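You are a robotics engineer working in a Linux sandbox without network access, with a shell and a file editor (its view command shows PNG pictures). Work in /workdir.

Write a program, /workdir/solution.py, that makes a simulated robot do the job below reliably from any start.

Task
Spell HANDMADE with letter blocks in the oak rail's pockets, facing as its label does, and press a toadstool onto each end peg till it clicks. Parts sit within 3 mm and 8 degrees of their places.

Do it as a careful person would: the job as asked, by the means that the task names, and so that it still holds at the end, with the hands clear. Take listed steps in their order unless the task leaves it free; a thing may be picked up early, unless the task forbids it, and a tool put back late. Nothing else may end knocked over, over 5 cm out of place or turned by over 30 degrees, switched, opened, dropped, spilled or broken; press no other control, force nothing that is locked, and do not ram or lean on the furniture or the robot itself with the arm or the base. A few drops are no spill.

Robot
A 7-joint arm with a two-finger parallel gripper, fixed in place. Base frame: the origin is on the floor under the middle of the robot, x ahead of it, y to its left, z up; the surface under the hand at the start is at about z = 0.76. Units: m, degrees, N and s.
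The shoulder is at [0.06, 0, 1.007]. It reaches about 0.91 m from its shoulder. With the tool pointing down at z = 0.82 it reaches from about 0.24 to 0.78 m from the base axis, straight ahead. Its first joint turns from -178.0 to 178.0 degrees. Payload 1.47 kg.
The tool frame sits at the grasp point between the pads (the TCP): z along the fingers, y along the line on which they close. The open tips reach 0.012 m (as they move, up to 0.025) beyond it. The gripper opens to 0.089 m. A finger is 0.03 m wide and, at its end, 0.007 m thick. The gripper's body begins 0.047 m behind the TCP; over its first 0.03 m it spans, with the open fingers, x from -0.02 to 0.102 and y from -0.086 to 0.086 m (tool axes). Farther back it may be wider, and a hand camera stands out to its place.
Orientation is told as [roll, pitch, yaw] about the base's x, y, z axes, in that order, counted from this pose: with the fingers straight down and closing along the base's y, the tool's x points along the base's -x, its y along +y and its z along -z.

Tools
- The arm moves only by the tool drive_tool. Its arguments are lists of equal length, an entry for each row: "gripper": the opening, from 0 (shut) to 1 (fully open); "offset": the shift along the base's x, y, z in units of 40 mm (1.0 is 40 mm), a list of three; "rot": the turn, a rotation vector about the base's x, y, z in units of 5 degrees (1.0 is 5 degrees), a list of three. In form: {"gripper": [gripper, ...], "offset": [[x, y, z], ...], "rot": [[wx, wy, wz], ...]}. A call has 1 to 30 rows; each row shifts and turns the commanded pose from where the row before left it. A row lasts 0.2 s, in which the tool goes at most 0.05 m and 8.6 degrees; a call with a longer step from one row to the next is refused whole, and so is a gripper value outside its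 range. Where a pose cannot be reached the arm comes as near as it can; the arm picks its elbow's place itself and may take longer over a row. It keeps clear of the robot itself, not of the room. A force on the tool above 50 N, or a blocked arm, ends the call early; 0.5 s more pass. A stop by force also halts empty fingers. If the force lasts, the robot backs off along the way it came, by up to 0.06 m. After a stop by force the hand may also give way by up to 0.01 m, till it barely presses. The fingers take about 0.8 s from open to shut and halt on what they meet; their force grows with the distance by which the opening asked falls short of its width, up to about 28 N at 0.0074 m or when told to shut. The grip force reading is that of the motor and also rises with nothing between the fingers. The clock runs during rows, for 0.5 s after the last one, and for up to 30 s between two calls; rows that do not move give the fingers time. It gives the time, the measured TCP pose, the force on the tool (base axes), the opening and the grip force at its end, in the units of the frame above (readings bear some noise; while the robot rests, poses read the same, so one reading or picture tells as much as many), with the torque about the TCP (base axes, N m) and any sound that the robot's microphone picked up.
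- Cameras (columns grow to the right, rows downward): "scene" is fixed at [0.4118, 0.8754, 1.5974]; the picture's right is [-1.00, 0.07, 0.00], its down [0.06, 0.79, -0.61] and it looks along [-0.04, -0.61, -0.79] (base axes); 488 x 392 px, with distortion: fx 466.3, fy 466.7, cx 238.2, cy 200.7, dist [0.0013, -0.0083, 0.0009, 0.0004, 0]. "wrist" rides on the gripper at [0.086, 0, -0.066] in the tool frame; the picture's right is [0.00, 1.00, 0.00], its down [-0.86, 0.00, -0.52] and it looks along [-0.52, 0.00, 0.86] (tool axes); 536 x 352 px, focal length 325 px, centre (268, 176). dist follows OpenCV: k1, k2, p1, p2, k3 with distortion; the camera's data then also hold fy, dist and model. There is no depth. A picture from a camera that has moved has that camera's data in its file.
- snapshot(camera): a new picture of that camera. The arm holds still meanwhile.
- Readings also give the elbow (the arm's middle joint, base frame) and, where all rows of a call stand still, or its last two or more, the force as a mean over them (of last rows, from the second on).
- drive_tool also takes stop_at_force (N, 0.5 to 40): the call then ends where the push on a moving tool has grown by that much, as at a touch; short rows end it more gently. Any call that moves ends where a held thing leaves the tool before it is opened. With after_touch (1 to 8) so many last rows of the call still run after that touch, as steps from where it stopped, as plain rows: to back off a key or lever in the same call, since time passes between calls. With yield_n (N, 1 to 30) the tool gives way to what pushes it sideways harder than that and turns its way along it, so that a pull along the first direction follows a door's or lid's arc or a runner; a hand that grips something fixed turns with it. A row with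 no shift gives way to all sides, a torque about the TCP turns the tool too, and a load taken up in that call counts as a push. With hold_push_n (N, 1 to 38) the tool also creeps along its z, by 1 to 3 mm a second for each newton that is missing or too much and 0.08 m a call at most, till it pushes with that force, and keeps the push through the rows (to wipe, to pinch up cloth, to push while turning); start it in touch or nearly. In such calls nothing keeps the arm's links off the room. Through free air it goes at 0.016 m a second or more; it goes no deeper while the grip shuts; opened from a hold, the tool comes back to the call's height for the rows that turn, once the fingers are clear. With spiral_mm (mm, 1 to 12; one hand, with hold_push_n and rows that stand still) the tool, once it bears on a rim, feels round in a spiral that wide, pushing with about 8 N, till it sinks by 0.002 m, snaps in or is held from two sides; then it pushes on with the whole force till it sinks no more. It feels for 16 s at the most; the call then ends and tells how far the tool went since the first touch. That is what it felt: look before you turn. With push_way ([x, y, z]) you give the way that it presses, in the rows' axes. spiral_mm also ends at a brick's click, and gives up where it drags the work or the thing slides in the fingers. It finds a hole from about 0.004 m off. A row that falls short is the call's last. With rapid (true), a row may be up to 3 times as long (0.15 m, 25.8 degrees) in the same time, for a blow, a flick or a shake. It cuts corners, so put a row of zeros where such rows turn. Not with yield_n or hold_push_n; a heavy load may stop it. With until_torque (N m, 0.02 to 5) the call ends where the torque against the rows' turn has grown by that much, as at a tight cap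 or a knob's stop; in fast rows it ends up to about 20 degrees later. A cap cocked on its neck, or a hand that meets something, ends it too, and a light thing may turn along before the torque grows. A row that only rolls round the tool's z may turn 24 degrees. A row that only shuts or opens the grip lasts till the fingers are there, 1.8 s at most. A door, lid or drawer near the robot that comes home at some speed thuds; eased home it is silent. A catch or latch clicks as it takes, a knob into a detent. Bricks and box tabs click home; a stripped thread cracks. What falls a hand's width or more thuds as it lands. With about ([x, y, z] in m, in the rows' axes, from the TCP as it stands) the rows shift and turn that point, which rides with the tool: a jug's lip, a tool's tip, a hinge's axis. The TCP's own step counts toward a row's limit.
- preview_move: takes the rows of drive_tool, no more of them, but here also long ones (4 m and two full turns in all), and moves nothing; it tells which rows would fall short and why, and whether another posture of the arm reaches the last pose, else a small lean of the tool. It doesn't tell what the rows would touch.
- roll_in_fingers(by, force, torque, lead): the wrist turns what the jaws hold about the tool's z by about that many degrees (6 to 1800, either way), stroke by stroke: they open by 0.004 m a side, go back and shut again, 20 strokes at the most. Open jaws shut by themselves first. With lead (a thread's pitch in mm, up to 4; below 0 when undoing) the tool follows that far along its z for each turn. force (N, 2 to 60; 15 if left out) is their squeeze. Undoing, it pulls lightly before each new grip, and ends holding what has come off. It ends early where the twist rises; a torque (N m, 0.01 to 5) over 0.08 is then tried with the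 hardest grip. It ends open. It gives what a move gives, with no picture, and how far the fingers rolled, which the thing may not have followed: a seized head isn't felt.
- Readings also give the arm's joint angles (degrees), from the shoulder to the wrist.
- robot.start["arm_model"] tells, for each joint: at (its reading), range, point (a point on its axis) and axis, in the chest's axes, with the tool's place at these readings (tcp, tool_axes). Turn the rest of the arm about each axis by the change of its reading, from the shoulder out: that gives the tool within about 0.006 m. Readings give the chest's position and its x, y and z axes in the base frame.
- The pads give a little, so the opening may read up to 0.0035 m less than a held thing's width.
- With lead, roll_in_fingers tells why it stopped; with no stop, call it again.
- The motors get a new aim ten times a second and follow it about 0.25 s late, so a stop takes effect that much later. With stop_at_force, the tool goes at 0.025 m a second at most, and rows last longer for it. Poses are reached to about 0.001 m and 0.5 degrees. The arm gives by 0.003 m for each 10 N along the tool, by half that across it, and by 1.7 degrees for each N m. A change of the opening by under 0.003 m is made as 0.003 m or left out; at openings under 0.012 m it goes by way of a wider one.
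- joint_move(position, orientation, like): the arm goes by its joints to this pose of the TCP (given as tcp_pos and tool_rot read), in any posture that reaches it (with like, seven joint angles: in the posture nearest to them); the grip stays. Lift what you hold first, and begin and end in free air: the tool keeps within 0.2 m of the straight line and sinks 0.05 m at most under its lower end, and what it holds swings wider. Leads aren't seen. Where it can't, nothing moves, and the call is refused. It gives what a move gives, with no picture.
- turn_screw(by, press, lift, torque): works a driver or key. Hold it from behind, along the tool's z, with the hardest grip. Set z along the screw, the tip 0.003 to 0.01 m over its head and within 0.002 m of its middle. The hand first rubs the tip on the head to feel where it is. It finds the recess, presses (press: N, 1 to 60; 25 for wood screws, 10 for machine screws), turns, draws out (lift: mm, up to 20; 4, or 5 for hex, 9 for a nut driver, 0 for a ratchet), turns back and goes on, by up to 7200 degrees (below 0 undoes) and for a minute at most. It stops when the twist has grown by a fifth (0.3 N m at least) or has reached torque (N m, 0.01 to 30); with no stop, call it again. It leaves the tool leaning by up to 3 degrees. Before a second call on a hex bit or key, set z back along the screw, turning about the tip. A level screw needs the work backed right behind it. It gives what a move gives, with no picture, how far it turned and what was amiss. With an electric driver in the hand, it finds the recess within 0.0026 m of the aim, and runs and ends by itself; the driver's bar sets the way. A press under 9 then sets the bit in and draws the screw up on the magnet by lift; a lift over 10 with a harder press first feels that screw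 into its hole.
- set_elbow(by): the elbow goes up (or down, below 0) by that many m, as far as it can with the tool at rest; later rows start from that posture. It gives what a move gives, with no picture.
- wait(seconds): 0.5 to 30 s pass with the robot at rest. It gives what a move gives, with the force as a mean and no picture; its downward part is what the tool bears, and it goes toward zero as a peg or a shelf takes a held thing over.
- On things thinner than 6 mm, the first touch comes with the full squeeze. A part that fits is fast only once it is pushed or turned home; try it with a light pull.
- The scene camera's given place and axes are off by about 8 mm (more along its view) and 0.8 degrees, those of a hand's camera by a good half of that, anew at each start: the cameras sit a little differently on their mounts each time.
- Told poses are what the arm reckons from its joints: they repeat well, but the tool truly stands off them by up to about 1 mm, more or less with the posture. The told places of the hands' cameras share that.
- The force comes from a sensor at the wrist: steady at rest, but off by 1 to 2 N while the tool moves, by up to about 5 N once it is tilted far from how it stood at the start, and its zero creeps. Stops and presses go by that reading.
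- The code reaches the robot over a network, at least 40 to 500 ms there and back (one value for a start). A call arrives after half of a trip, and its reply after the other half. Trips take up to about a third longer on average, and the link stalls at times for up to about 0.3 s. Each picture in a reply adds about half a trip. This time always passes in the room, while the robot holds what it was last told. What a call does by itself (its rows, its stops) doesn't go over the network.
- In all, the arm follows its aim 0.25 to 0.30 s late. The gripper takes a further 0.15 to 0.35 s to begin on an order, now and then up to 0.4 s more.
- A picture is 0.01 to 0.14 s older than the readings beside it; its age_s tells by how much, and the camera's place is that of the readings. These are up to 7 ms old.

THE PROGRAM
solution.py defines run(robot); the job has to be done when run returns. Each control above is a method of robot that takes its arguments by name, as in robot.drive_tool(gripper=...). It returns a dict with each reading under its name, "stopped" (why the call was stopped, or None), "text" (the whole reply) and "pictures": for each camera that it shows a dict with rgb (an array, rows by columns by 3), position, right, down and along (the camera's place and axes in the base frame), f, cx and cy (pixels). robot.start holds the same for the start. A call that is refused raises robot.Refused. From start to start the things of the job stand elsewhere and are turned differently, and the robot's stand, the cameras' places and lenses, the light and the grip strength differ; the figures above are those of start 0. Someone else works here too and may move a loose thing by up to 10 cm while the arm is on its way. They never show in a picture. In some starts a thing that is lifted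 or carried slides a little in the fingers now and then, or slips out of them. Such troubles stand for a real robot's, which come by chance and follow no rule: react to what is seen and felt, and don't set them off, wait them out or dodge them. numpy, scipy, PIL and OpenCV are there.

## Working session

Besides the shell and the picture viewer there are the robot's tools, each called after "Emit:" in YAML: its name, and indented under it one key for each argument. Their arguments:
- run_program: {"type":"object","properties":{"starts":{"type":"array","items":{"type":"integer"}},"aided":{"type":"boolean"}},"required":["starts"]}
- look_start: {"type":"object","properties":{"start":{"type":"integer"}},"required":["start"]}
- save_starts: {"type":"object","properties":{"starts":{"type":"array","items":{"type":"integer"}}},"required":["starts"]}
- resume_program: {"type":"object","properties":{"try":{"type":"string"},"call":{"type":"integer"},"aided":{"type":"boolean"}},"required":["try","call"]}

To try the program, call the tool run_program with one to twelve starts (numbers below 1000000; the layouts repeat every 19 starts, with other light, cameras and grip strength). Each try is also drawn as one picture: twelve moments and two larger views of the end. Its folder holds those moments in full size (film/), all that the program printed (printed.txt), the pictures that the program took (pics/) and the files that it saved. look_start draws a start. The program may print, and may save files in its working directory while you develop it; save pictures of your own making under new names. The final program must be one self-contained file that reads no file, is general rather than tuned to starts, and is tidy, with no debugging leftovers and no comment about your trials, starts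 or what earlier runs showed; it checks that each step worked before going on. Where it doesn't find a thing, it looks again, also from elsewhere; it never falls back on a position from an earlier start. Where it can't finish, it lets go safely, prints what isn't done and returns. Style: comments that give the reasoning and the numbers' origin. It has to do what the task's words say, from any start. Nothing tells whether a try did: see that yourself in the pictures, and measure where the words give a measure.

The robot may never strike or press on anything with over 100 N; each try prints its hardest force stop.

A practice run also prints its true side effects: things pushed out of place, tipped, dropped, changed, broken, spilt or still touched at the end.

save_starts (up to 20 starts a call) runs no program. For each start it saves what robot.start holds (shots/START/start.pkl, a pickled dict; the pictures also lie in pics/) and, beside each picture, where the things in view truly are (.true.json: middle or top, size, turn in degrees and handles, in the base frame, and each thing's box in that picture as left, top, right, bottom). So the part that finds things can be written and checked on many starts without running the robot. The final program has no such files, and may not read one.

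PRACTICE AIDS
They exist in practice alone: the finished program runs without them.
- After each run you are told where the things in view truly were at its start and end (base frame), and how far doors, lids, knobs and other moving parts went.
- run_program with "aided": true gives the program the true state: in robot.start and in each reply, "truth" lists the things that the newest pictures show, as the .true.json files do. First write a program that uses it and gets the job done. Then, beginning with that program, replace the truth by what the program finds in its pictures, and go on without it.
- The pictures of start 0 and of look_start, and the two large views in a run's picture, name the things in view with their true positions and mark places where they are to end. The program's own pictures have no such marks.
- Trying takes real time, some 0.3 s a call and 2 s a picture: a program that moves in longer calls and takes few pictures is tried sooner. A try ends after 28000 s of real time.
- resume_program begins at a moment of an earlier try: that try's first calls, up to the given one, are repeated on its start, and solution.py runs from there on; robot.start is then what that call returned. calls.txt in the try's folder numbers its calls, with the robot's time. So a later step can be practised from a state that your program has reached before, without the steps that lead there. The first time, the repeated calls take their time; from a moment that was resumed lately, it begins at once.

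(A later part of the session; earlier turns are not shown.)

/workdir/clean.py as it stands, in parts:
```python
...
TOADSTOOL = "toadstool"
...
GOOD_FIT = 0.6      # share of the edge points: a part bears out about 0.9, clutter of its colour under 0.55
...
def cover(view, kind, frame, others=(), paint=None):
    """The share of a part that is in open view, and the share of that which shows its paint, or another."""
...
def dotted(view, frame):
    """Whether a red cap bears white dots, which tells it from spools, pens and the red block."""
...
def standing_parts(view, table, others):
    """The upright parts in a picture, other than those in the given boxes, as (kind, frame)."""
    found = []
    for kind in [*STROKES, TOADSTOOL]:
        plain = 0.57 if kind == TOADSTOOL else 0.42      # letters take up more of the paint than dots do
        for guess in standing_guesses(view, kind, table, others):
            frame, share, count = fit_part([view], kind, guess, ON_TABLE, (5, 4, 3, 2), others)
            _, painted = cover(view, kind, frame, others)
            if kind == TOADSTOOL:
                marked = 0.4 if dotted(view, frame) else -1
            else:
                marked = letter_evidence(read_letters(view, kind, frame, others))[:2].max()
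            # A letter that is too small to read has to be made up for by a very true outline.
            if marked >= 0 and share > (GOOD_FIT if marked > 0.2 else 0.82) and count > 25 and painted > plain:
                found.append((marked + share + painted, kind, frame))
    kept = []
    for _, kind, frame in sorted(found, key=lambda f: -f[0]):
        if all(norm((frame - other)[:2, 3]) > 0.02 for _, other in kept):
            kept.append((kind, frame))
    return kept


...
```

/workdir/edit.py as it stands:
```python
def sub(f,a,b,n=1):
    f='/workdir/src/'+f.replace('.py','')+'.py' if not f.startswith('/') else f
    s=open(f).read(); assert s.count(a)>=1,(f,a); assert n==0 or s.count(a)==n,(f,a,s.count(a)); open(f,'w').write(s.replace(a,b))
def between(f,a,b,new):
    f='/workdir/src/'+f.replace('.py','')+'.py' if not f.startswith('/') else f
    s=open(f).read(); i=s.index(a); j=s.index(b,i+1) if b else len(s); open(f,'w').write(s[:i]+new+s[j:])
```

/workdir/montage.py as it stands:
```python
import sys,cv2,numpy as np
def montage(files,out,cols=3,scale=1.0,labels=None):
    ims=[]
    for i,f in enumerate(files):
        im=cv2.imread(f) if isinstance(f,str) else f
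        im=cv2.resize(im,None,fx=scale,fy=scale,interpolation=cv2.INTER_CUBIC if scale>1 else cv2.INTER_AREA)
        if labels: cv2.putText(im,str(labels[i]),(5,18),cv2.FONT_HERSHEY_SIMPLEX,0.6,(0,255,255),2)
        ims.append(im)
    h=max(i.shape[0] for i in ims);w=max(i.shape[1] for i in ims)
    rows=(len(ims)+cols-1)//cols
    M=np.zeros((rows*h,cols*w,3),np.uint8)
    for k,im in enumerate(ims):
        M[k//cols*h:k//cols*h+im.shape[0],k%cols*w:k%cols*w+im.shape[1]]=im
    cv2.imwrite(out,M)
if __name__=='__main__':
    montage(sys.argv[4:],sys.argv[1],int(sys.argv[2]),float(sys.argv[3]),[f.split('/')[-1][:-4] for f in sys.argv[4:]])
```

```bash
cd /workdir && cat src/f_scene.py
```

```text
# ---------------------------------------------------------------- what is known of the table

MAP_SPAN, MAP_CELL = 1.0, 0.005      # the map of bare cloth, about the robot's base
CLOSE = 0.26                         # from nearer than this a part is over 40 px tall


# agreeing: for each of the rail's own edge points; crosswise: the same for its short edges alone;
# worth: the points of rail and seated parts that agree, less twice those that don't.
RailFit = collections.namedtuple("RailFit", "frame agreeing crosswise worth")


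class Part:
    def __init__(self, kind, frame):
        self.kind, self.frame = kind, frame
        self.slot = None             # its index in SLOTS while it sits there
        self.distance = np.inf       # of the camera that last measured it
        self.readings = np.zeros((len(FLIPS), len(FACES), 2))
        self.seen_in = None          # the last view that bore it out

    def read(self, view, others):
        """Add what a picture shows of the letters, and turn the frame the way that they speak for."""
        if self.kind != TOADSTOOL:
            self.readings += read_letters(view, self.kind, self.frame, others)
            best = int(letter_evidence(self.readings).argmax())
            # Two flips in a row make the one whose index is the XOR of theirs.
            self.frame, self.readings = self.frame @ FLIPS[best], self.readings[best ^ np.arange(len(FLIPS))]

    @property
    def facing_known(self):
        evidence = letter_evidence(self.readings)
        return self.kind == TOADSTOOL or (evidence[0] > 0.15 and evidence[0] - evidence[1:].max() > 0.3)


class Scene:
    """The rail and the parts, kept up to date by every picture of the wrist camera."""

    def __init__(self, arm):
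        self.arm = arm
        self.mount = np.eye(4)
        self.table = TABLE_Z
        self.rail = None
        self.rail_lost = False
        self.parts = []
        self.strays = []             # (kind, place) of parts that have gone missing and not been looked for yet
        self.failed_grasps = []      # tool poses, since the last grasp that worked
        self.held = None             # the part in the fingers
        self.in_hand = None          # and its pose in the tool's frame
        self.cloth = np.zeros((2 * round(MAP_SPAN / MAP_CELL) + 1,) * 2, bool)

    def seated(self, slot):
        return next((part for part in self.parts if part.slot == slot), None)

    def loose(self, kind):
        return [part for part in self.parts if part.kind == kind and part.slot is None]

    def lacks(self, kind):
        return sum(part.kind == kind for part in self.parts) < max(1, sum(wanted == kind for wanted, _ in SLOTS))

    def lose(self, part):
        self.parts.remove(part)
        self.strays.append((part.kind, part.frame[:3, 3]))

    def let_go(self):
        """The held part has left the fingers, and has to be looked for."""
        self.held.frame = self.arm.tool @ self.in_hand
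        self.lose(self.held)
        self.held = None

    def solids(self, *without):
        return [solid for part in self.parts if part not in without for solid in solids(part.kind, part.frame)]

    def obstacles(self, *without):
        return [rail_box(self.rail)] + self.solids(*without)

    def on_cloth(self, points):
        cells = np.round((np.clip(points[..., :2], -MAP_SPAN, MAP_SPAN) + MAP_SPAN) / MAP_CELL).astype(int)
        return self.cloth[cells[..., 1], cells[..., 0]]

    def picture(self):
        picture = self.arm.robot.snapshot(camera="wrist")["pictures"]["wrist"]
        if self.held:
            self.held.frame = self.arm.tool @ self.in_hand
        return View(picture, self.mount, finger_boxes(self.arm.width, self.arm.tool))

    def look(self):
        view = self.picture()
        if self.held:
            self.follow_held(view)
        self.follow_rail(view)
        self.follow_parts(view)
        return view

    def move_rail(self, rail):
        for part in self.parts:
            if part.slot is not None:
                part.frame = rail @ inverse(self.rail) @ part.frame
        self.rail = rail

    def fit_rail(self, views, guess, reaches):
        """Refit the rail by its own edges and by those of the parts that sit in it."""
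        seated = [(part, inverse(self.rail) @ part.frame) for part in self.parts if part.slot is not None]
        loose = self.solids(*(part for part, _ in seated))

        def measure(rail, reach):
            boxes = [solids(part.kind, rail @ place) for part, place in seated]
            edges = [rail_edges(view, rail, reach, sum(boxes, loose)) for view in views]
            for view, (k, (part, place)) in itertools.product(views, enumerate(seated)):
                others = sum(boxes[:k] + boxes[k + 1:], loose + [rail_box(rail)])
                edges += part_edges(view, part.kind, rail @ place, reach, others)
            return edges

        guess = pose(guess[:3, :3], [*guess[:2, 3], self.table + RAIL[2]])
        rail, edges = fit(guess, measure, freedom((3, 3, 0.4), (0.01, 0.01, 0.7)), reaches)
        agreeing = np.concatenate([e.agreeing() for e in edges[:len(views)]])
        along, across = abs(np.concatenate([e.gradients for e in edges[:len(views)]]) @ rail[:3, :2]).T
        return RailFit(pose(rot_z(heading(rail[:3, 0])), rail[:3, 3]), agreeing, agreeing[along > across],
                       sum(3 * e.agreeing().sum() - 2 * len(e.points) for e in edges))

    def follow_rail(self, view):
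        """The rail lies loose, and the arm's own error differs from pose to pose, so near views refit it."""
        rail, agreeing, crosswise, _ = self.fit_rail([view], self.rail, (7, 5, 3, 2))
        near = box_distance(view.place, rail_box(self.rail)) < 0.2
        # A short piece of the rail tells its place just there, which is of use only with the hand over it.
        overhead = (abs(apply(inverse(self.rail), self.arm.tool[:3, 3])[:2]) < RAIL[:2] / 2 + 0.02).all()
        # A slide along the rail leaves its long edges where they were.
        slid = overhead and self.held and len(crosswise) >= 10 and crosswise.mean() < 0.45
        if slid or (len(agreeing) > 40 and agreeing.mean() < 0.4):
            self.rail_lost = True
        elif near and len(agreeing) > (20 if overhead else 70) and agreeing.mean() > 0.65:
            self.move_rail(rail)

    def fit_held(self, view, guess, shifts, turns):
        return fit_part([view], self.held.kind, guess, freedom(shifts, turns), (7, 5, 3, 2),
                        self.obstacles(self.held), self.arm.tool[:3, :3])

    def take(self, part):
        """Note how the part sits in the fingers while it still stands where it was: its height is known."""
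        self.held, self.in_hand = part, inverse(self.arm.tool) @ part.frame
        view = self.picture()
        # The closing jaws have centred and squared it.
        closing = self.in_hand[:3, abs(self.in_hand[1, :3]).argmax()]
        squared = np.eye(3) if part.kind == TOADSTOOL else levelling(closing, np.sign(closing[1]) * np.eye(3)[1])
        guess = self.arm.tool @ pose(squared @ self.in_hand[:3, :3], self.in_hand[:3, 3] * [1, 0, 1])
        part.frame, share, _ = self.fit_held(view, guess, (2.5, 1.5, 0.2), (0.2, 0.2, 0.3))
        self.in_hand = inverse(self.arm.tool) @ part.frame
        return share > GOOD_FIT or cover(view, part.kind, part.frame, self.obstacles(part))[1] > 0.35

    def follow_held(self, view):
        """Measure the held part anew: it may have slid or swung between the pads."""
        part, tool, covering = self.held, self.arm.tool, Covering([view], self.held.kind)
        axes, place = self.in_hand[:3, :3], self.in_hand[:3, 3]

        def merit(fitted):
            """Agreeing edges, and a letter where it belongs: a swing hardly changes a block's outline.

            Most holds stay as they are, so a swing or a slide has to explain clearly more."""
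            frame, share, count = fitted
            letter = 0 if part.kind == TOADSTOOL else letter_evidence(read_letters(view, part.kind, frame)).max()
            change = inverse(tool) @ frame
            swing, slide = norm(turn_of(change[:3, :3] @ axes.T)), abs(change[2, 3] - place[2])
            return share ** 3 * count * np.exp(3 * letter) / (1 + swing / 60 + 0.25 * ramp(slide, 0, 0.0015))

        def guess(slide):
            swung = [tool @ pose(rot_y(swing) @ axes, place + [0, 0, slide]) for swing in range(-24, 25, 4)]
            lettered = [frame for start in swung for frame in on_letter(view, part.kind, start)]
            across = (shifted(start, x * tool[:3, 0]) for start in swung[::2] for x in np.arange(-4, 5) * 0.003)
            return covering.best(lettered or list(across), 1)[0]

        kept, fits = self.fit_held(view, part.frame, (2, 1.5, 0.3), (0.1, 0.3, 0.1)), []
        # Where the fingers leave only one edge in view (some 40 points), many poses would fit it.
        if kept[1] < 0.75 or kept[2] > 45:
            # The distance along the fingers is what a picture tells least well, so each one gets its own guess.
            starts = [part.frame, *map(guess, np.arange(-0.009, 0.0241, 0.003))]
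            fits = [self.fit_held(view, start, (2, 1.5, 2), (0.2, 2, 0.3)) for start in starts]
        part.frame = max([kept] + [fitted for fitted in fits if fitted[1] > GOOD_FIT], key=merit)[0]
        self.in_hand = inverse(tool) @ part.frame

    def foot_height(self):
        """How far the held part's lowest point is over the rail's top."""
        return apply(self.arm.tool @ self.in_hand, hull_points(self.held.kind))[:, 2].min() - self.rail[2, 3]

    def foot_touches(self, height):
        """A touch tells the held part's distance from the camera better than a picture does."""
        frame = self.arm.tool @ self.in_hand
        sight = apply(frame, [0, 0, -BLOCK[2] / 2]) - apply(self.arm.tool, CAMERA)
        self.in_hand = inverse(self.arm.tool) @ shifted(frame, sight * (height - self.foot_height()) / sight[2])

    def follow_parts(self, view):
        for part in [p for p in self.parts if p is not self.held]:
            others = self.obstacles(part)
            shown, painted = cover(view, part.kind, part.frame, others)
            distance = norm(part.frame[:3, 3] - view.place)
            if shown < 0.5 or distance > 0.45 or (part.slot is not None and self.rail_lost):
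                continue
            frame, share, count = fit_part([view], part.kind, part.frame, ON_TABLE, (6, 4, 3, 2), others)
            if share > GOOD_FIT and count > 25:
                if part.slot is None and (distance < part.distance or (distance < CLOSE and shown > 0.9)):
                    part.frame, part.distance = frame, distance
                part.seen_in = view
                part.read(view, others)
            elif part.slot is not None:
                # Something unknown may lean over it; it is gone only if what lies behind it shows,
                # and then most likely with the whole rail.
                if painted < 0.25 and sum(cover(view, part.kind, part.frame, others, paint)[1]
                                          for paint in ("wood", "cloth")) > 0.4:
                    self.lose(part)
                    self.rail_lost = True
            elif painted < 0.25 or (distance < CLOSE and shown > 0.9 and share < 0.45):
                self.lose(part)
        for kind, frame in standing_parts(view, self.table, self.obstacles()):
            # A lying toadstool can pass for a standing one: where a grasp has failed, one picture isn't enough.
            if all(norm((frame - other)[:2, 3]) > 0.02 for other in [p.frame for p in self.parts] + self.failed_grasps):
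                self.add(kind, frame, [view])
        bare = view.paint("cloth") * view.uncovered()
        ahead = view.flatten(bare, pose(place=UP * self.table), [MAP_SPAN] * 2, MAP_CELL) > 0.5
        # Far off the cloth is seen too flatly to be mapped.
        cells = np.arange(len(ahead)) * MAP_CELL - MAP_SPAN
        self.cloth |= ahead & (np.hypot(cells - view.place[0], cells[:, None] - view.place[1]) < 0.45)

    def identify(self, kind, views, place):
        """Add the part of this kind that the pictures show near a place, however it lies."""
        others = self.solids()
        patches = [min(paint_patches(view, kind, self.table, others), key=lambda p: norm(p - place), default=None)
                   for view in views]
        seen = [(view, p) for view, p in zip(views, patches) if p is not None and norm(p - place) < 0.06]
        if not seen:
            return
        frame, share = any_pose(views, kind, crossing(*zip(*seen)), others, self.rail)
        flat = resting(kind, levelled(frame[:3, :3]), frame[:3, 3], self.table)
        if norm((flat - frame)[:3, 3]) < 0.003 and turn_between(flat, frame) < 7:
            frame, share, _ = fit_part(views, kind, flat, ON_TABLE, (5, 4, 3, 2), self.obstacles())
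        painted = max(cover(view, kind, frame, self.obstacles())[1] for view in views)
        if share > GOOD_FIT and painted > (0.65 if kind == TOADSTOOL else 0.45):
            self.add(kind, frame, views)

    def add(self, kind, frame, views):
        part = Part(kind, frame)
        for view in views:
            part.distance = min(part.distance, norm(frame[:3, 3] - view.place))
            part.read(view, self.obstacles())
        # It may be in its place already; a toadstool that hasn't clicked stands up to 3 mm higher.
        for slot, (wanted, seat) in enumerate(SLOTS):
            off = inverse(self.rail @ seat) @ part.frame
            if wanted == kind and not self.seated(slot) and norm(off[:3, 3]) < 0.004 and off[2, 2] > 0.995:
                part.slot = slot
        self.parts.append(part)
```

```bash
cd /workdir && cat src/h_job.py
```

```text
# ---------------------------------------------------------------- the job

# Survey views as (x, y in the rail's frame, bearing against the rail, pitch, distance). The far ones
# overlap along the rail and beyond its ends; the near ones, from three sides, calibrate the camera.
SURVEY = [(0.40, -0.04, 0, 28, 0.34), (0.14, 0, 0, 31, 0.19), (0.07, -0.04, 0, 28, 0.36), (-0.12, 0, 0, 31, 0.19),
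          (-0.25, -0.04, 0, 28, 0.36), (0, -0.035, 50, 40, 0.26), (0.14, 0, -90, 25, 0.24),
          (0.20, -0.04, 180, 28, 0.36), (-0.08, -0.04, 180, 28, 0.36), (-0.14, 0, 180, 31, 0.19),
          (-0.38, -0.02, 180, 28, 0.34)]
FARTHER = [(way * x, y, 90, 25, 0.34) for y, way in ((-0.16, 1), (0.18, -1)) for x in (-0.45, -0.15, 0.15, 0.45)]
ROUNDS = 3           # over all places, each ending with a look at the sign
TRIES = 7            # for each place: turning a block that stands on its head takes three of them
TOUCH = 3.5          # N: just over the 2 N by which the force reading is off while the tool moves
TILT = (6.0, 9.5)    # degrees along and across a block: each lifts the next bottom corner by 3.6 mm


class Misfit(Trouble):
    """What is felt on the rail isn't what was expected, so the rail has to be measured anew."""


class Job:
    def __init__(self, robot):
        self.robot = robot
        self.arm = Arm(robot)
        self.scene = Scene(self.arm)
        self.planner = Planner(self.arm, self.scene)
        self.clicked = {}            # for each peg, whether a toadstool was heard to go home on it
        self.homes = {}              # where the blocks stood that the word has no use for

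    # ------------------------------------------------------------ moving and looking

    def move(self, *frames, **options):
        """A move that is meant to touch nothing."""
        stopped = self.arm.go(*frames, **options)
        self.check_hold()
        if stopped:
            raise Trouble(stopped)

    def feel(self, *frames, force=TOUCH, step=0.002):
        """A slow move that ends at a touch; tells whether it did."""
        stopped = self.arm.go(*frames, step=step, stop_at_force=force)
        self.check_hold()
        return bool(stopped)

    def check_hold(self):
        scene = self.scene
        if scene.held and (self.arm.width < 0.012 or "left" in str(self.arm.reply["stopped"])):
            scene.let_go()
            raise Trouble("it slipped out of the fingers")

    def straighten(self):
        """A move by the joints may sag by 0.05 m, so it starts from that much higher than a travel."""
        rise = self.scene.table + TRAVEL_HEIGHT + 0.11 - self.arm.tool[2, 3]
        if rise > 0:
            with contextlib.suppress(FellShort):
                self.move(shifted(self.arm.tool, UP * rise), step=0.03)
        self.arm.straighten()
        self.check_hold()

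    def travel(self, goal, opening=None):
        """Up, across over everything, and down to the goal; from the plain posture if it won't go from this one."""
        def across():
            here, loaded = self.arm.tool, self.scene.held is not None
            way = [self.planner.raised(here, loaded), self.planner.raised(goal, loaded), goal]
            way = [b for a, b in zip([here] + way, way) if not np.allclose(a, b)]
            self.move(*way, opening=opening, step=0.03 if loaded else ROW_SHIFT)

        # Over many moves the upper arm rolls round; from about 150 degrees on it meets the robot's body.
        if abs(self.arm.reply["joint angles"][2]) > 110 and not self.scene.held:
            self.straighten()
        try:
            across()
        except FellShort:
            self.straighten()
            across()

    def go_to_see(self, target, bearings, pitch, distance):
        """Bring the camera to the nearest pose in reach from which it sees the target like this."""
        outward = rot_z(heading(target - self.arm.shoulder))
        options = []
        swings, tips, leans = (0, 15, -15, 30, -30), (0, 10, -10), range(0, 41, 10)
        for bearing, swing, tip, lean in itertools.product(bearings, swings, tips, leans):
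            tool = camera_aim(np.zeros(3), bearing + swing, pitch + tip, distance)
            tool = shifted(pose(turn(outward @ [0, -lean, 0])) @ tool, target)
            tool = self.planner.raised(tool, self.scene.held is not None)
            if self.arm.reaches(tool, 0.015):
                way = abs(self.arm.polar(tool) - self.arm.polar(self.arm.tool))[5] / 30
                options.append((abs(swing) + abs(tip) + 0.8 * lean + way, tool))
        if options:
            with contextlib.suppress(FellShort):
                self.travel(min(options, key=lambda option: option[0])[1], None if self.scene.held else FULL_OPENING)
                return True
        return False

    def see(self, target, bearings, pitch, distance):
        return self.scene.look() if self.go_to_see(target, bearings, pitch, distance) else None

    def survey_views(self, rail, stations):
        for x, y, bearing, pitch, distance in stations:
            if self.go_to_see(apply(rail, [x, y, 0]), [heading(rail[:3, 0]) + bearing], pitch, distance):
                yield self.scene.picture()

    def rough_rail(self):
        """The rail to within a few centimetres, its -y side toward the robot."""
        level = self.scene.table + RAIL[2]
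        score, rail = search_rail(View(self.robot.snapshot(camera="scene")["pictures"]["scene"]), level)
        for bearing in (60, 20, -20, -60, 100, -100):
            if score > 0.55:
                return rail if apply(inverse(rail), self.arm.shoulder)[1] < 0 else rail @ pose(rot_z(180))
            if self.go_to_see(rot_z(bearing) @ [0.6, 0, level], [bearing], 30, 0.4):
                score, rail = search_rail(self.scene.picture(), level)
        raise Trouble("the rail wasn't found")

    def survey(self):
        """Find the rail, the camera's mount, the label's side and the parts."""
        self.straighten()
        scene, rail = self.scene, self.rough_rail()
        for view in self.survey_views(rail, [(0, 0, 0, 28, 0.36)]):
            _, rail = match_rail(view, rail, 0.07, np.arange(-6, 6.1, 1.0), 0.002, margin=0.007)
        views = list(self.survey_views(rail, SURVEY))
        # The second pass sights the rail through the corrected camera, which leaves little to mistake.
        for _ in range(2):
            rail, mount, agreeing = calibrate(views, count_pockets(views, rail))
        if agreeing < 5:
            raise Trouble("the rail wasn't seen well enough")
        scene.mount, scene.table = mount, rail[2, 3] - RAIL[2]
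        scene.rail = rail = self.label_side(views, rail)
        for view in views:
            scene.follow_parts(view)
        self.homes = {part.kind: part.frame for part in scene.parts if part.kind not in (*WORD, TOADSTOOL)}

    def label_side(self, views, rail):
        """The rail's frame with the label on its -y side."""
        contrasts = [label_contrast(views, rail, -1), None]
        if contrasts[0] is None or contrasts[0] < 0.15:
            more = list(self.survey_views(rail, [(0, -0.035, 90, 45, 0.26), (0, 0.035, -90, 45, 0.26)]))
            contrasts = [label_contrast(views + more, rail, side) for side in (-1, 1)]
        front, back = (0.15 if contrast is None else contrast for contrast in contrasts)
        return rail if front >= back else rail @ pose(rot_z(180))

    def find_rail_again(self):
        """Pockets look all alike, so the views take in both ends, on the side that the fingers don't hide."""
        scene, pitch = self.scene, POCKET_X[1] - POCKET_X[0]
        views = list(self.survey_views(scene.rail, [(0.16, 0, 180, 25, 0.36), (0, -0.04, -90, 25, 0.38),
                                                    (-0.16, 0, 0, 25, 0.36)]))
        in_hand = solids(scene.held.kind, scene.held.frame) if scene.held else []
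        guesses = [scene.rail] + [match_rail(view, scene.rail, 0.14, np.arange(-45, 45.1, 1.5), 0.003, in_hand)[1]
                                  for view in views]
        fits = [scene.fit_rail(views, guess @ pose(place=[x, 0, 0]), (7, 5, 3, 2))
                for guess in guesses for x in (0, pitch, -pitch)]
        best = max(fits, key=lambda fitted: fitted.worth)
        if best.agreeing.sum() <= 0.45 * len(best.agreeing):
            raise Trouble("the rail wasn't found again")
        scene.move_rail(best.frame)
        scene.rail_lost = False

    def search(self, kind, stations, near):
        """Look from one station after the other till no part of this kind is missing."""
        scene, examined = self.scene, []
        for view in self.survey_views(scene.rail, stations if scene.lacks(kind) else ()):
            scene.follow_parts(view)
            for place in sorted(paint_patches(view, kind, scene.table, scene.solids()), key=lambda p: norm(p - near)):
                if scene.lacks(kind) and all(norm(place - other) > 0.035 for other in examined):
                    examined.append(place)
                    self.examine(kind, place)
            if not scene.lacks(kind):
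                return

    def round_up(self):
        """What has just gone missing may now be in the hand's way, so it is looked for before any grasp."""
        scene = self.scene
        for _ in range(5):
            if scene.rail_lost:
                self.find_rail_again()
            if scene.strays:
                kind, place = scene.strays.pop(0)
                x, y, _ = apply(inverse(scene.rail), place)
                self.search(kind, [(x, y, 0, 20, 0.3), (x, y, 180, 20, 0.3), (x, y, 90, 20, 0.38)], place)

    def examine(self, kind, place):
        """Two near pictures from different sides give a part's pose, however it lies."""
        outward, views = heading(place - self.arm.shoulder), []
        for bearing in (outward - 55, outward + 55):
            view = self.see(place, [bearing], 30, 0.21)
            views += [view] if view else []
            if not self.scene.lacks(kind):
                return
        if views:
            self.scene.identify(kind, views, place)

    def learn_facing(self, part):
        """H and N look alike from both sides on top, and a lying block may hide a letter: see its other faces."""
        sides = [heading(part.frame[:3, k]) for k in (1, 2) if abs(part.frame[2, k]) < 0.8]
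        either_end = [[side, side + 180] for side in sides]
        for bearings in either_end + [[side + turned] for side in sides for turned in (20, 200)]:
            if not part.facing_known and part in self.scene.parts:
                self.see(part.frame[:3, 3], bearings, 45, 0.2)
        if part not in self.scene.parts:
            raise Trouble("it isn't where it was")

    # ------------------------------------------------------------ handling

    def pick(self, part, plan):
        scene, planned = self.scene, part.frame
        self.travel(backed(planned @ plan.hold, HOVER), plan.opening)
        view = scene.look()
        tool = part.frame @ plan.hold
        if part.seen_in is not view:
            scene.failed_grasps.append(tool)
            if part in scene.parts:
                scene.lose(part)
        if scene.strays or norm((planned - part.frame)[:3, 3]) > 0.008 or turn_between(planned, part.frame) > 15:
            raise Trouble("things aren't as they were last seen")
        if self.planner.room(tool, plan.width, plan.opening, scene.obstacles(part)) < 0:
            raise Trouble("there is no room for the fingers")
        if not self.feel(backed(tool, HOVER - 0.01), tool, step=0.005):
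            self.arm.grip(0)
            if abs(self.arm.width - plan.width + 0.001) < 0.003 and scene.take(part):
                part.slot, scene.failed_grasps = None, []
                return self.move(self.planner.raised(self.arm.tool, True), step=0.015)
            scene.held = None
            self.arm.grip(plan.opening)
        scene.failed_grasps.append(tool)
        self.move(backed(self.arm.tool, HOVER))
        scene.look()
        raise Trouble("the fingers didn't close on it as they should")

    def holding(self, frame):
        """The tool's pose that brings the held part to this one."""
        return frame @ inverse(self.scene.in_hand)

    def release(self, goal, slot=None):
        """Open, draw back, and see whether the part still stands at its goal."""
        scene, part = self.scene, self.scene.held
        place = inverse(scene.rail) @ goal
        scene.held, part.frame, part.distance = None, goal, np.inf
        self.arm.grip(self.arm.width + 0.013)
        self.move(backed(self.arm.tool, HOVER), step=0.015)
        view = scene.picture()
        scene.follow_rail(view)
        goal = goal if slot is None else scene.rail @ place
        settling = ON_TABLE if goal[2, 2] > 0.9 or part.kind != TOADSTOOL else freedom((6, 6, 0.5), (8, 8, 10))
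        frame, share, _ = fit_part([view], part.kind, goal, settling, (7, 5, 3, 2), scene.obstacles(part))
        # Touch has shown it to be home. Had it come up again onto the rim, it would seem 7 mm off.
        if share < 0.45 or (slot is not None and norm((frame - goal)[:3, 3]) > 0.0045):
            scene.lose(part)
            raise Trouble("it doesn't stand as it should")
        part.frame, part.slot = frame if slot is None else goal, slot
        part.read(view, scene.obstacles(part))

    def come_over(self, place, height):
        """Bring the held part to just over a pose, given as a function since rail and hold get measured anew."""
        self.travel(self.planner.raised(self.holding(place(height)), True))
        self.scene.look()
        if self.scene.rail_lost:
            self.find_rail_again()
            self.travel(self.planner.raised(self.holding(place(height)), True))
            self.scene.look()
        if self.feel(self.holding(place(height + 0.02)), self.holding(place(height)), step=0.005):
            raise Misfit("something is in the way")
        self.scene.look()
        if self.scene.rail_lost:
            raise Trouble("the rail isn't where it was")

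    def set_down(self, plan):
        self.come_over(lambda height: shifted(plan.goal, UP * height), 0.008)
        # The touch decides: in an awkward hold the picture may have the part's height wrong.
        self.feel(self.holding(shifted(plan.goal, UP * -0.025)))
        self.release(plan.goal)

    def insert(self, plan):
        """Set a block into its pocket, one bottom corner first.

        The pocket leaves 0.8 mm on each side, about what the arm misses by. Tilted, the block has
        over 2 mm to spare; its corner then finds the pocket's, and it is stood up there."""
        scene, part = self.scene, self.scene.held

        def tilted(signs, tilt, outward, height):
            seat = scene.rail @ SLOTS[plan.slot][1]
            corner = np.array([*signs, -1]) * BLOCK / 2
            axes = rot_y(signs[0] * tilt * TILT[0]) @ rot_x(-signs[1] * tilt * TILT[1])
            return seat @ pose(axes, corner - axes @ corner + [*(signs * outward), POCKET[2] + height])

        def merit(signs):
            tool = self.holding(tilted(signs, 1, 0, -0.003))
            room = self.planner.room(tool, plan.width, plan.width, scene.obstacles(part))
            return min(room, 0.004) * 100 + min(self.arm.slack(tool)[1], 0.06) * 5 - lean_of(tool) / 100

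        signs = max((np.array(s) for s in itertools.product((-1, 1), repeat=2)), key=merit)
        inward = np.array([-0.002, -0.0015])
        self.come_over(lambda height: tilted(signs, 1, inward, height), 0.008)
        for _ in range(3):
            # The corner dips in by 3.4 mm before the raised edges touch the rim.
            self.move(self.holding(tilted(signs, 1, inward, 0.004)), step=0.002)
            self.feel(self.holding(tilted(signs, 1, inward, -0.006)), step=0.0012)
            depth = max(scene.foot_height() + 0.0006, -0.004)
            # 1.4 mm is the play and a little more: the arm or the loose rail gives by the rest.
            way = [tilted(signs, tilt, 0.0014, depth) for tilt in np.linspace(1, 0, 6)]
            self.move(*map(self.holding, way), step=0.0015)
            way = [tilted(signs, 0, 0.0003, height) for height in (depth - 0.002, -POCKET[2] - 0.004)]
            self.feel(*map(self.holding, way), force=6)
            if scene.foot_height() < min(depth - 0.005, 0.004 - POCKET[2]):
                return self.release(scene.rail @ SLOTS[plan.slot][1], plan.slot)
            if scene.foot_height() > depth - 0.003:
                scene.foot_touches(0)
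            self.move(shifted(self.arm.tool, UP * (0.008 - scene.foot_height())), step=0.004)
            self.move(self.holding(tilted(signs, 1, inward, 0.008)), step=0.004)
            scene.look()
        raise Misfit("it didn't go into its pocket")

    def press_on(self, plan):
        """Feel a toadstool onto its peg and press it home."""
        scene, yawed = self.scene, plan.goal[:3, :3]

        def over_peg(height, offset=(0, 0)):
            return pose(yawed, apply(scene.rail @ SLOTS[plan.slot][1], [*offset, height]))

        self.come_over(over_peg, PEG_HEIGHT + 0.007)
        clicks = self.arm.clicks
        # The peg's chamfer takes up 1 mm, so tries 1.5 mm apart leave no gaps.
        for k, offset in enumerate(np.r_[[[0, 0]] * 2, lathe([(0.0015, 0)], 6)[:, :2], lathe([(0.003, 0)], 12)[:, :2]]):
            self.move(self.holding(over_peg(PEG_HEIGHT + 0.003, offset)), step=0.002)
            if not self.feel(self.holding(over_peg(-0.008, offset)), force=5, step=0.0015):
                raise Misfit("there is nothing under it")
            if scene.foot_height() < PEG_HEIGHT / 2:
                break
            scene.foot_touches(PEG_HEIGHT)
            self.move(shifted(self.arm.tool, UP * 0.006), step=0.003)
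            if k == 0:
                scene.look()
        else:
            raise Misfit("it didn't find its peg")
        self.clicked[plan.slot] = self.arm.clicks > clicks or self.press()
        self.release(over_peg(0), plan.slot)

    def press(self):
        """Push down till a click is heard, and let off again; tells whether it was.

        The arm gives, so each step of 2.5 mm adds 4 to 8 N. Push fits take 24 N at the most, and
        one that is nearly home has 2 mm to go: beyond that the cap is sliding in the fingers."""
        arm, clicks, level, steps = self.arm, self.arm.clicks, self.arm.tool[2, 3], 0
        while arm.clicks == clicks and arm.push < 30 and level - arm.tool[2, 3] < 0.006 and steps < 12:
            steps += 1
            arm.nudge(UP * -0.0025)
        arm.nudge(UP * 0.0025 * (steps - 1))
        return arm.clicks > clicks

    def press_on_top(self, part):
        """Shut fingers can push harder than a grip on the cap holds."""
        top = apply(part.frame, [0, 0, TOP_Z])
        outward = rot_z(heading(top - self.arm.shoulder))
        leaned = (outward @ rot_y(-lean) @ rot_z(-90) @ DOWN for lean in range(0, 31, 5))
        tools = (pose(axes, top - axes[:, 2] * fingertip(0)) for axes in leaned)
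        tool = next((t for t in tools if self.arm.reaches(self.planner.raised(t, False))), None)
        if tool is None:
            raise Trouble("it is out of reach")
        self.travel(shifted(tool, UP * 0.015), 0)
        self.clicked[part.slot] = self.feel(shifted(tool, UP * -0.006)) and self.press()
        self.move(shifted(self.arm.tool, UP * 0.02))

    def put_back(self):
        """Be rid of a held part without dropping it: on a free spot or, failing that, right below."""
        scene = self.scene
        for _ in range(3):
            with contextlib.suppress(Trouble, self.robot.Refused):
                if scene.held and scene.rail_lost:
                    self.find_rail_again()
                plan = scene.held and self.planner.way_back()
                if plan:
                    self.set_down(plan)
        if scene.held:
            with contextlib.suppress(Trouble):
                self.feel(shifted(self.arm.tool, UP * (scene.table - self.arm.tool[2, 3])), step=0.004)
        if scene.held:
            scene.let_go()
            self.arm.grip(self.arm.width + 0.013)
            with contextlib.suppress(Trouble):
                self.move(backed(self.arm.tool, HOVER), step=0.015)

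    # ------------------------------------------------------------ the whole

    def done(self, slot):
        part = self.scene.seated(slot)
        return part is not None and (part.kind != TOADSTOOL or self.clicked.get(slot, False))

    def fill(self, slot):
        """One try at a place; a part that can't go there at once is first put where it can."""
        kind, scene = SLOTS[slot][0], self.scene
        self.round_up()
        if not scene.seated(slot) and not scene.loose(kind):
            self.search(kind, SURVEY + FARTHER, scene.rail[:3, 3])
        if self.done(slot):
            return
        if scene.seated(slot):
            return self.press_on_top(scene.seated(slot))
        if not scene.loose(kind):
            raise Stuck("none was found")
        # Of two alike, one that lies on the rail is cleared first, else the nearer one is taken.
        place = (scene.rail @ SLOTS[slot][1])[:3, 3]
        for part in sorted(scene.loose(kind), key=lambda p: (p.frame[2, 3] < place[2] - 0.01,
                                                             norm(p.frame[:3, 3] - place))):
            self.learn_facing(part)
            plan = (part.facing_known and self.planner.direct(part, slot)) or self.planner.detour(part)
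            if plan:
                self.pick(part, plan)
                place_it = self.set_down if plan.slot is None else self.press_on if kind == TOADSTOOL else self.insert
                return place_it(plan)
        # It may lie otherwise than it seemed to, so it is measured anew for the next round.
        for part in scene.loose(kind):
            scene.lose(part)
        raise Stuck("no grasp was found")

    def restore(self, kind):
        """One move toward standing a spare block that was knocked over where it stood before."""
        self.round_up()
        for part in self.scene.loose(kind)[:1]:
            self.learn_facing(part)
            plan = self.planner.homeward(part, self.homes[kind]) or self.planner.detour(part)
            if plan:
                self.pick(part, plan)
                return self.set_down(plan)
        raise Stuck("it can't be stood up again")

    def tidy(self):
        for kind, home in self.homes.items():
            toppled = any(part.frame[2, 2] < 0.9 for part in self.scene.loose(kind))
            for _ in range(TRIES * toppled):
                back = any(np.allclose(part.frame[:3, 2:], home[:3, 2:], atol=0.01) for part in self.scene.loose(kind))
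                if back or not self.attempt(kind, self.restore, kind):
                    break

    def inspect(self):
        """Read the sign from the label's side; what is missing or faces away is to be done again."""
        scene = self.scene
        for x in (0.16, 0, -0.16):
            self.see(apply(scene.rail, [x, 0, 0.02]), [heading(scene.rail[:3, 1])], 45, 0.24)
            if scene.rail_lost:
                self.find_rail_again()
        for part in scene.parts:
            if part.slot is not None and part.kind != TOADSTOOL and turn_between(part.frame, scene.rail) > 90:
                part.slot = None

    def work(self):
        for _ in range(ROUNDS):
            if self.scene.rail is None:
                self.attempt("rail", self.survey)
        if self.scene.rail is None:
            return
        # The word comes first; the second pass adds the pegs.
        for slots in (range(len(WORD)), range(len(SLOTS))):
            for _ in range(ROUNDS):
                for slot in slots:
                    for _ in range(TRIES):
                        if self.done(slot) or not self.attempt(SLOTS[slot][0], self.fill, slot):
                            break
                self.attempt("sign", self.inspect)
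                if all(map(self.done, slots)):
                    break
        self.attempt("table", self.round_up)
        self.tidy()

    def attempt(self, what, step, *arguments):
        """Runs a step and leaves the hand empty; tells whether another try is worth while."""
        try:
            step(*arguments)
        except (Trouble, self.robot.Refused) as trouble:
            print(f"{what}: {trouble}")
            self.scene.rail_lost |= isinstance(trouble, Misfit)
            self.put_back()
            return not isinstance(trouble, Stuck)
        return True

    def finish(self):
        self.put_back()
        with contextlib.suppress(Trouble):
            self.move(self.planner.raised(self.arm.tool, True))
        left = [f"{kind} (place {slot + 1})" for slot, (kind, _) in enumerate(SLOTS) if not self.done(slot)]
        print("Not done: " + ", ".join(left) if left else "HANDMADE is spelt and both toadstools have clicked home.")


def run(robot):
    job = Job(robot)
    try:
        job.work()
    finally:
        job.finish()
```

```bash
cd /workdir && python3 t43.py 2>&1 | head -60; python3 t41.py 030 020
```

```text
030_start274 M 4 guess 1 share 0.89 54 painted 0.48 asW 0.66 asM 0.48 match [0.96 0.52] ev 0.62 [275.65   0.41   0.47]
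030_start274 M 6 guess 1 share 0.85 46 painted 0.37 asW 0.82 asM 0.37 match [0.94 0.52] ev 0.33 [275.42   0.44   0.43]
030_start274 M 7 guess 1 share 0.97 90 painted 0.52 asW 0.74 asM 0.52 match [0.96 0.47] ev 0.86 [279.55   0.42   0.45]
030_start274 M 8 guess 1 share 0.93 51 painted 0.73 asW 0.68 asM 0.73 match [0.98 0.54] ev 0.00 [274.05   0.43   0.46]
030_start274 M 9 guess 1 share 0.81 59 painted 0.72 asW 0.69 asM 0.72 match [0.96 0.55] ev 0.09 [275.64   0.43   0.47]
030_start274 M 10 guess 1 share 0.95 61 painted 0.72 asW 0.37 asM 0.72 match [0.99 0.52] ev 0.54 [272.13   0.45   0.5 ]
030_start274 W 6 guess 1 share 0.95 57 painted 0.82 asW 0.82 asM 0.00 match [0.94 0.21] ev 0.49 [241.76   0.04   0.18]
030_start274 W 10 guess 1 share 0.96 52 painted 0.79 asW 0.79 asM 0.00 match [0.85 0.44] ev 0.01 [44.08  0.19  0.18]
030_start274 W 11 guess 1 share 0.95 55 painted 0.90 asW 0.90 asM 0.00 match [0.93 0.37] ev 0.16 [263.7    0.09   0.19]
030_start274 W 12 guess 1 share 1.00 57 painted 0.84 asW 0.84 asM 0.00 match [0.93 0.2 ] ev 0.48 [261.18   0.05   0.19]
030_start331 E 3 guess 0 share 0.86 83 painted 0.63 asW 0.01 asM 0.02 match [0.37 0.2 ] ev 0.00 [332.17   0.14   1.  ]
030_start331 E 4 guess 0 share 0.86 64 painted 0.52 asW 0.00 asM 0.01 match [0.02 0.02] ev 0.05 [334.27   0.1    1.  ]
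030_start331 E 7 guess 0 share 0.70 49 painted 0.63 asW 0.00 asM 0.03 match [0.78 0.69] ev 0.00 [333.87   0.25   0.99]
030_start331 E 8 guess 0 share 0.89 62 painted 0.61 asW 0.00 asM 0.04 match [0. 0.] ev -0.45 [343.33   0.09   1.  ]
030_start331 E 9 guess 0 share 0.84 52 painted 0.84 asW 0.00 asM 0.12 match [0.9  0.71] ev 0.45 [335.33   0.27   1.  ]
030_start331 E 13 guess 0 share 0.93 125 painted 0.83 asW 0.01 asM 0.03 match [0.91 0.52] ev 0.46 [315.27   0.16   1.  ]
030_start114 E 3 guess 1 share 0.53 68 painted 0.77 asW 0.05 asM 0.00 match [0.91 0.65] ev 0.46 [346.54   0.33   0.83]
030_start114 E 4 guess 1 share 0.98 61 painted 0.80 asW 0.04 asM 0.00 match [0.94 0.71] ev 0.36 [345.06   0.34   0.87]
030_start114 E 7 guess 0 share 0.93 55 painted 0.85 asW 0.04 asM 0.00 match [0. 0.] ev -0.05 [355.34   0.25   1.  ]
030_start114 E 8 guess 0 share 0.98 83 painted 0.76 asW 0.00 asM 0.01 match [0.92 0.68] ev 0.47 [344.04   0.37   0.97]
030_start114 E 9 guess 1 share 0.98 58 painted 0.73 asW 0.01 asM 0.00 match [0.83 0.54] ev 0.43 [345.73   0.37   0.95]
030_start114 E 10 guess 1 share 0.94 75 painted 0.75 asW 0.03 asM 0.03 match [0.96 0.69] ev 0.51 [342.84   0.35   0.89]
030_start331 M 4 guess 1 share 0.92 59 painted 0.39 asW 0.25 asM 0.39 match [0.91 0.55] ev 0.60 [279.74   0.37   0.88]
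030_start331 M 6 guess 0 share 0.62 23 painted 0.34 asW 0.61 asM 0.34 match [0.46 0.36] ev 0.37 [286.24   0.35   0.73]
030_start331 M 7 guess 1 share 0.88 87 painted 0.51 asW 0.41 asM 0.51 match [0.97 0.51] ev 0.90 [277.85   0.41   0.77]
030_start331 M 9 guess 1 share 0.83 62 painted 0.67 asW 0.35 asM 0.67 match [0.9  0.58] ev 0.07 [280.15   0.39   0.78]
030_start331 M 10 guess 1 share 0.85 57 painted 0.68 asW 0.01 asM 0.68 match [0.97 0.55] ev 0.52 [277.87   0.41   0.74]
              H         A         N         D         M         E         F         W         toadstool
020_start114      -     0.64/0.76 0.82/0.86     -         -     0.73/0.78 0.64/0.71 0.76/0.77 0.74/0.78
020_start115  0.71/0.73 0.71/0.75 0.86/0.88 0.67/0.72 0.58/0.62 0.75/0.80 0.53/0.65 0.82/0.83 0.72/0.78
020_start116  0.60/0.76 0.57/0.74 0.74/0.79 0.62/0.67 0.45/0.59 0.75/0.84 0.55/0.69 0.70/0.71 0.72/0.76
020_start117      -     0.58/0.64 0.78/0.88 0.59/0.71 0.65/0.67 0.73/0.77 0.55/0.63 0.66/0.78 0.73/0.78
020_start118  0.68/0.69 0.70/0.78 0.79/0.85 0.59/0.67 0.57/0.66 0.69/0.81 0.65/0.69 0.81/0.82 0.75/0.78
020_start119  0.64/0.70 0.65/0.72 0.65/0.75 0.49/0.70 0.63/0.67 0.75/0.82 0.58/0.65     -     0.63/0.72
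020_start120  0.65/0.69 0.62/0.73 0.71/0.86 0.57/0.65 0.56/0.78 0.59/0.62 0.63/0.73 0.67/0.74 0.74/0.75
020_start121      -     0.62/0.73 0.78/0.82 0.57/0.62 0.43/0.54 0.79/0.79 0.55/0.70 0.66/0.73 0.71/0.75
020_start122      -     0.56/0.75 0.81/0.84 0.54/0.62 0.36/0.65 0.62/0.77 0.62/0.70 0.75/0.78 0.69/0.76
020_start123      -     0.66/0.76 0.82/0.83 0.65/0.70 0.48/0.59 0.66/0.77 0.62/0.68 0.80/0.80 0.73/0.80
020_start124      -     0.62/0.76 0.78/0.88 0.61/0.78 0.54/0.64 0.70/0.82 0.66/0.70 0.66/0.73 0.75/0.76
020_start125  0.69/0.71 0.68/0.73 0.76/0.81 0.62/0.74 0.55/0.63 0.68/0.75 0.57/0.64 0.71/0.75 0.72/0.75
030_start114  0.63/0.66 0.64/0.76 0.82/0.86 0.52/0.69 0.58/0.67 0.72/0.79 0.64/0.69 0.77/0.77 0.73/0.78
030_start216  0.66/0.73 0.59/0.67 0.75/0.81 0.69/0.72 0.61/0.71 0.78/0.80 0.49/0.60 0.79/0.82 0.74/0.79
030_start243  0.64/0.69 0.52/0.70 0.73/0.78 0.53/0.71 0.47/0.63 0.60/0.74 0.48/0.61 0.70/0.72 0.66/0.73
030_start250  0.53/0.63 0.58/0.64 0.72/0.78 0.50/0.63 0.49/0.54 0.74/0.79 0.59/0.68 0.69/0.72 0.66/0.71
030_start274  0.54/0.73 0.63/0.74 0.79/0.83 0.61/0.73 0.37/0.61 0.67/0.68 0.56/0.65 0.81/0.82 0.70/0.77
030_start286  0.72/0.72 0.70/0.75 0.87/0.88 0.66/0.70 0.61/0.63 0.74/0.78 0.59/0.67 0.63/0.74 0.72/0.79
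030_start305  0.67/0.68 0.63/0.70 0.83/0.86 0.68/0.69 0.59/0.60 0.76/0.80 0.56/0.64 0.71/0.75 0.70/0.76
030_start306  0.57/0.72 0.56/0.71 0.72/0.77 0.58/0.73 0.44/0.58 0.70/0.77 0.56/0.68 0.58/0.63 0.69/0.74
030_start331  0.56/0.70 0.53/0.74 0.78/0.82 0.37/0.56 0.30/0.51 0.48/0.59 0.43/0.67 0.65/0.66 0.59/0.73
030_start339  0.59/0.74 0.64/0.68 0.67/0.82 0.57/0.71 0.56/0.65 0.74/0.76 0.60/0.71 0.54/0.56 0.69/0.75
030_start342  0.57/0.60 0.62/0.72 0.76/0.81 0.48/0.70 0.44/0.65 0.72/0.80 0.56/0.67 0.72/0.74 0.65/0.72
030_start357  0.59/0.62 0.48/0.66 0.71/0.76 0.50/0.66 0.45/0.53 0.57/0.77 0.51/0.53 0.68/0.70 0.62/0.69
H [ 1.84  2.74  4.66 12.81 14.25] [0.48 0.49 0.63 0.69 0.7 ] [0.56 0.59 0.79 1.   1.  ] ((-2, 17, 6), (0.45, 0.58), (0.06, 0.12))
A [208.82 213.36 216.13 218.47 220.6 ] [0.32 0.45 0.54 0.6  0.63] [0.45 0.49 0.69 0.92 1.  ] ((195, 230, 15), (0.15, 0.28), (0.05, 0.1))
N [ 99.81 104.93 112.77 116.56 120.41] [0.23 0.32 0.42 0.46 0.47] [0.41 0.46 0.63 0.86 0.92] ((72, 130, 12), (0.2, 0.3), (0.05, 0.1))
D [23.15 23.9  26.61 36.33 44.42] [0.39 0.5  0.7  0.76 0.78] [0.44 0.71 0.89 1.   1.  ] ((21, 28, 3), (0.56, 0.66), (0.1, 0.18))
M [272.12 274.27 278.26 288.47 301.25] [0.21 0.29 0.4  0.45 0.45] [0.35 0.42 0.62 0.79 0.88] ((262, 325, 20), (0.18, 0.28), (0.05, 0.1))
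E [-68.25 -31.01 -18.4  -13.28  -3.43] [0.09 0.16 0.34 0.38 0.4 ] [0.75 0.79 0.95 1.   1.  ] ((-35, 7, 8), (0.1, 0.2), (0.15, 0.25))
F [152.84 166.53 175.74 180.01 182.58] [0.3  0.41 0.49 0.56 0.58] [0.44 0.48 0.61 0.79 0.86] ((150, 186, 10), (0.2, 0.32), (0.05, 0.1))
W [ 16.65  25.6   50.78 287.69 303.33] [0.01 0.02 0.05 0.32 0.35] [0.18 0.19 0.26 0.35 0.45] ((0, 360, 1), (0.8, 0.7), (0.36, 0.26))
toad [ 3.92  4.39  6.38 14.21 19.67] [0.46 0.5  0.59 0.65 0.67] [0.51 0.54 0.69 0.9  0.98] ((-4, 14, 6), (0.35, 0.48), (0.08, 0.15))
```

```bash
cd /workdir && cp -r src src_031 && python3 - <<'E'
from edit import *
sub('e_parts','''        plain = 0.57 if kind == TOADSTOOL else 0.42      # letters take up more of the paint than dots do
''','''        # Letters take up more of the paint than dots do, and purple side faces look black beside yellow.
        plain = {TOADSTOOL: 0.57, "M": 0.28}.get(kind, 0.42)
''')
sub('e_parts','''                marked = 0.4 if dotted(view, frame) else -1
            else:
''','''                marked = 0.4 if dotted(view, frame) else -1
            elif kind == "W" and cover(view, kind, frame, others, "M")[1] > plain / 3:
                continue      # an M seen from behind reads as a W, but its top is purple
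            else:
''')
sub('f_scene','''        if share > GOOD_FIT and painted > (0.65 if kind == TOADSTOOL else 0.45):''','''        if share > GOOD_FIT and painted > {TOADSTOOL: 0.65, "M": 0.35}.get(kind, 0.45):''')
E
time python3 t42.py 030 020
```

```text
              H     A     N     D     M     E     F     W     toad 
020_start114   0/0   7/7   6/6   0/0   0/0   4/6   4/4   3/3   4/4  23 [('D', array([0.62, 0.19])), ('H', array([0.73, 0.31])), ('D', array([0.47, 0.28])), ('D', array([0.62, 0.19])), ('H', array([0.74, 0.31])), ('M', array([0.35, 0.42])), ('toadstool', array([0.25, 0.61])), ('D', array([0.47, 0.27])), ('M', array([0.35, 0.41])), ('D', array([0.46, 0.28])), ('H', array([0.73, 0.31])), ('D', array([0.62, 0.19])), ('H', array([0.73, 0.31])), ('D', array([0.62, 0.19])), ('D', array([0.46, 0.28])), ('D', array([0.47, 0.27])), ('toadstool', array([0.25, 0.62])), ('M', array([0.35, 0.42])), ('M', array([0.35, 0.42])), ('toadstool', array([0.25, 0.61])), ('H', array([0.73, 0.31]))]
020_start115   3/3   6/7   6/6   4/5   2/2   3/4   5/5   3/3   9/10 7 []
020_start116   4/5   9/9   5/6   7/7   4/4   5/6   5/5   3/3   9/9  7 [('toadstool', array([0.44, 0.12]))]
020_start117   0/0   8/8   7/7   7/7   2/2   5/5   5/5   3/3   8/9  12 [('H', array([0.64, 0.17])), ('H', array([0.65, 0.17])), ('H', array([0.64, 0.17])), ('H', array([0.64, 0.17])), ('H', array([0.65, 0.17])), ('H', array([0.65, 0.17])), ('H', array([0.65, 0.17]))]
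020_start118   5/5   9/10  5/5   8/10  2/2   2/6   4/5   2/2   7/7  5 []
020_start119   4/4   8/8   2/3   7/9   2/3   4/5   4/5   0/0   6/6  5 [('W', array([0.01, 0.56])), ('W', array([0.01, 0.56]))]
020_start120   3/3   6/7   5/5   8/8   3/3   2/4   5/5   3/3   9/9  5 []
020_start121   0/0   8/8   4/4   4/4   3/5   2/2   3/4   3/3   7/7  11 [('H', array([0.54, 0.42])), ('H', array([0.54, 0.42])), ('H', array([0.54, 0.42])), ('H', array([0.54, 0.42])), ('H', array([0.54, 0.42])), ('H', array([0.54, 0.42]))]
020_start122   0/0   8/8   7/7   9/10  4/6   4/5   4/5   3/3   8/8  10 [('H', array([0.42, 0.17])), ('H', array([0.42, 0.17])), ('H', array([0.42, 0.17])), ('H', array([0.42, 0.17])), ('H', array([0.42, 0.17]))]
020_start123   0/0   9/9   2/2  13/13  5/5   4/4   6/6   3/3   9/9  15 [('H', array([0.25, 0.25])), ('H', array([0.25, 0.25])), ('H', array([0.25, 0.25])), ('H', array([0.25, 0.25])), ('H', array([0.25, 0.25]))]
020_start124   0/0  10/11  5/5   8/8   3/3   4/5   4/4   3/3   6/7  11 [('H', array([0.57, 0.08])), ('H', array([0.57, 0.08])), ('H', array([0.57, 0.08])), ('H', array([0.57, 0.08])), ('H', array([0.57, 0.08]))]
020_start125   4/4   6/6   8/8   6/8   3/3   5/5   4/5   3/3   9/9  4 []
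030_start114   5/6   6/6   6/6   9/9   4/4   3/6   4/4   3/3   6/6  5 []
030_start216   6/6   8/8   4/4   5/6   3/5   2/3   4/5   4/4   7/8  5 []
030_start243   2/3  10/10  5/5  10/10  3/4   4/4   3/4   4/5   9/9  4 []
030_start250   5/6   7/8   5/5   6/7   2/2   5/5   3/5   3/3   8/8  6 []
030_start274   5/5   9/9   7/7   9/10  5/6   4/4   4/5   4/4   8/8  5 []
030_start286   2/2   7/7   6/6   5/5   3/3   3/4   5/5   3/3  10/10 8 []
030_start305   4/4   9/9   6/6   4/4   2/2   4/4   5/5   3/3   7/8  5 []
030_start306   4/5   8/9   5/6   6/7   4/4   4/6   6/6   3/3   8/9  7 []
030_start331   6/6   8/9   7/7   8/10  4/5   0/5   4/6   3/3   6/7  5 []
030_start339   3/4   4/4   4/5   5/5   4/4   5/5   5/5   2/2   7/8  5 []
030_start342   5/6   6/7   5/7  10/10  4/4   6/6   3/4   3/3   6/6  5 []
030_start357   2/3  10/10  5/5   9/10  3/4   4/4   3/4   5/5   9/9  5 []
all           0.90  0.96  0.95  0.92  0.87  0.78  0.88  0.99  0.96 
real	1m49.289s
user	3m27.036s
sys	0m0.371s
```

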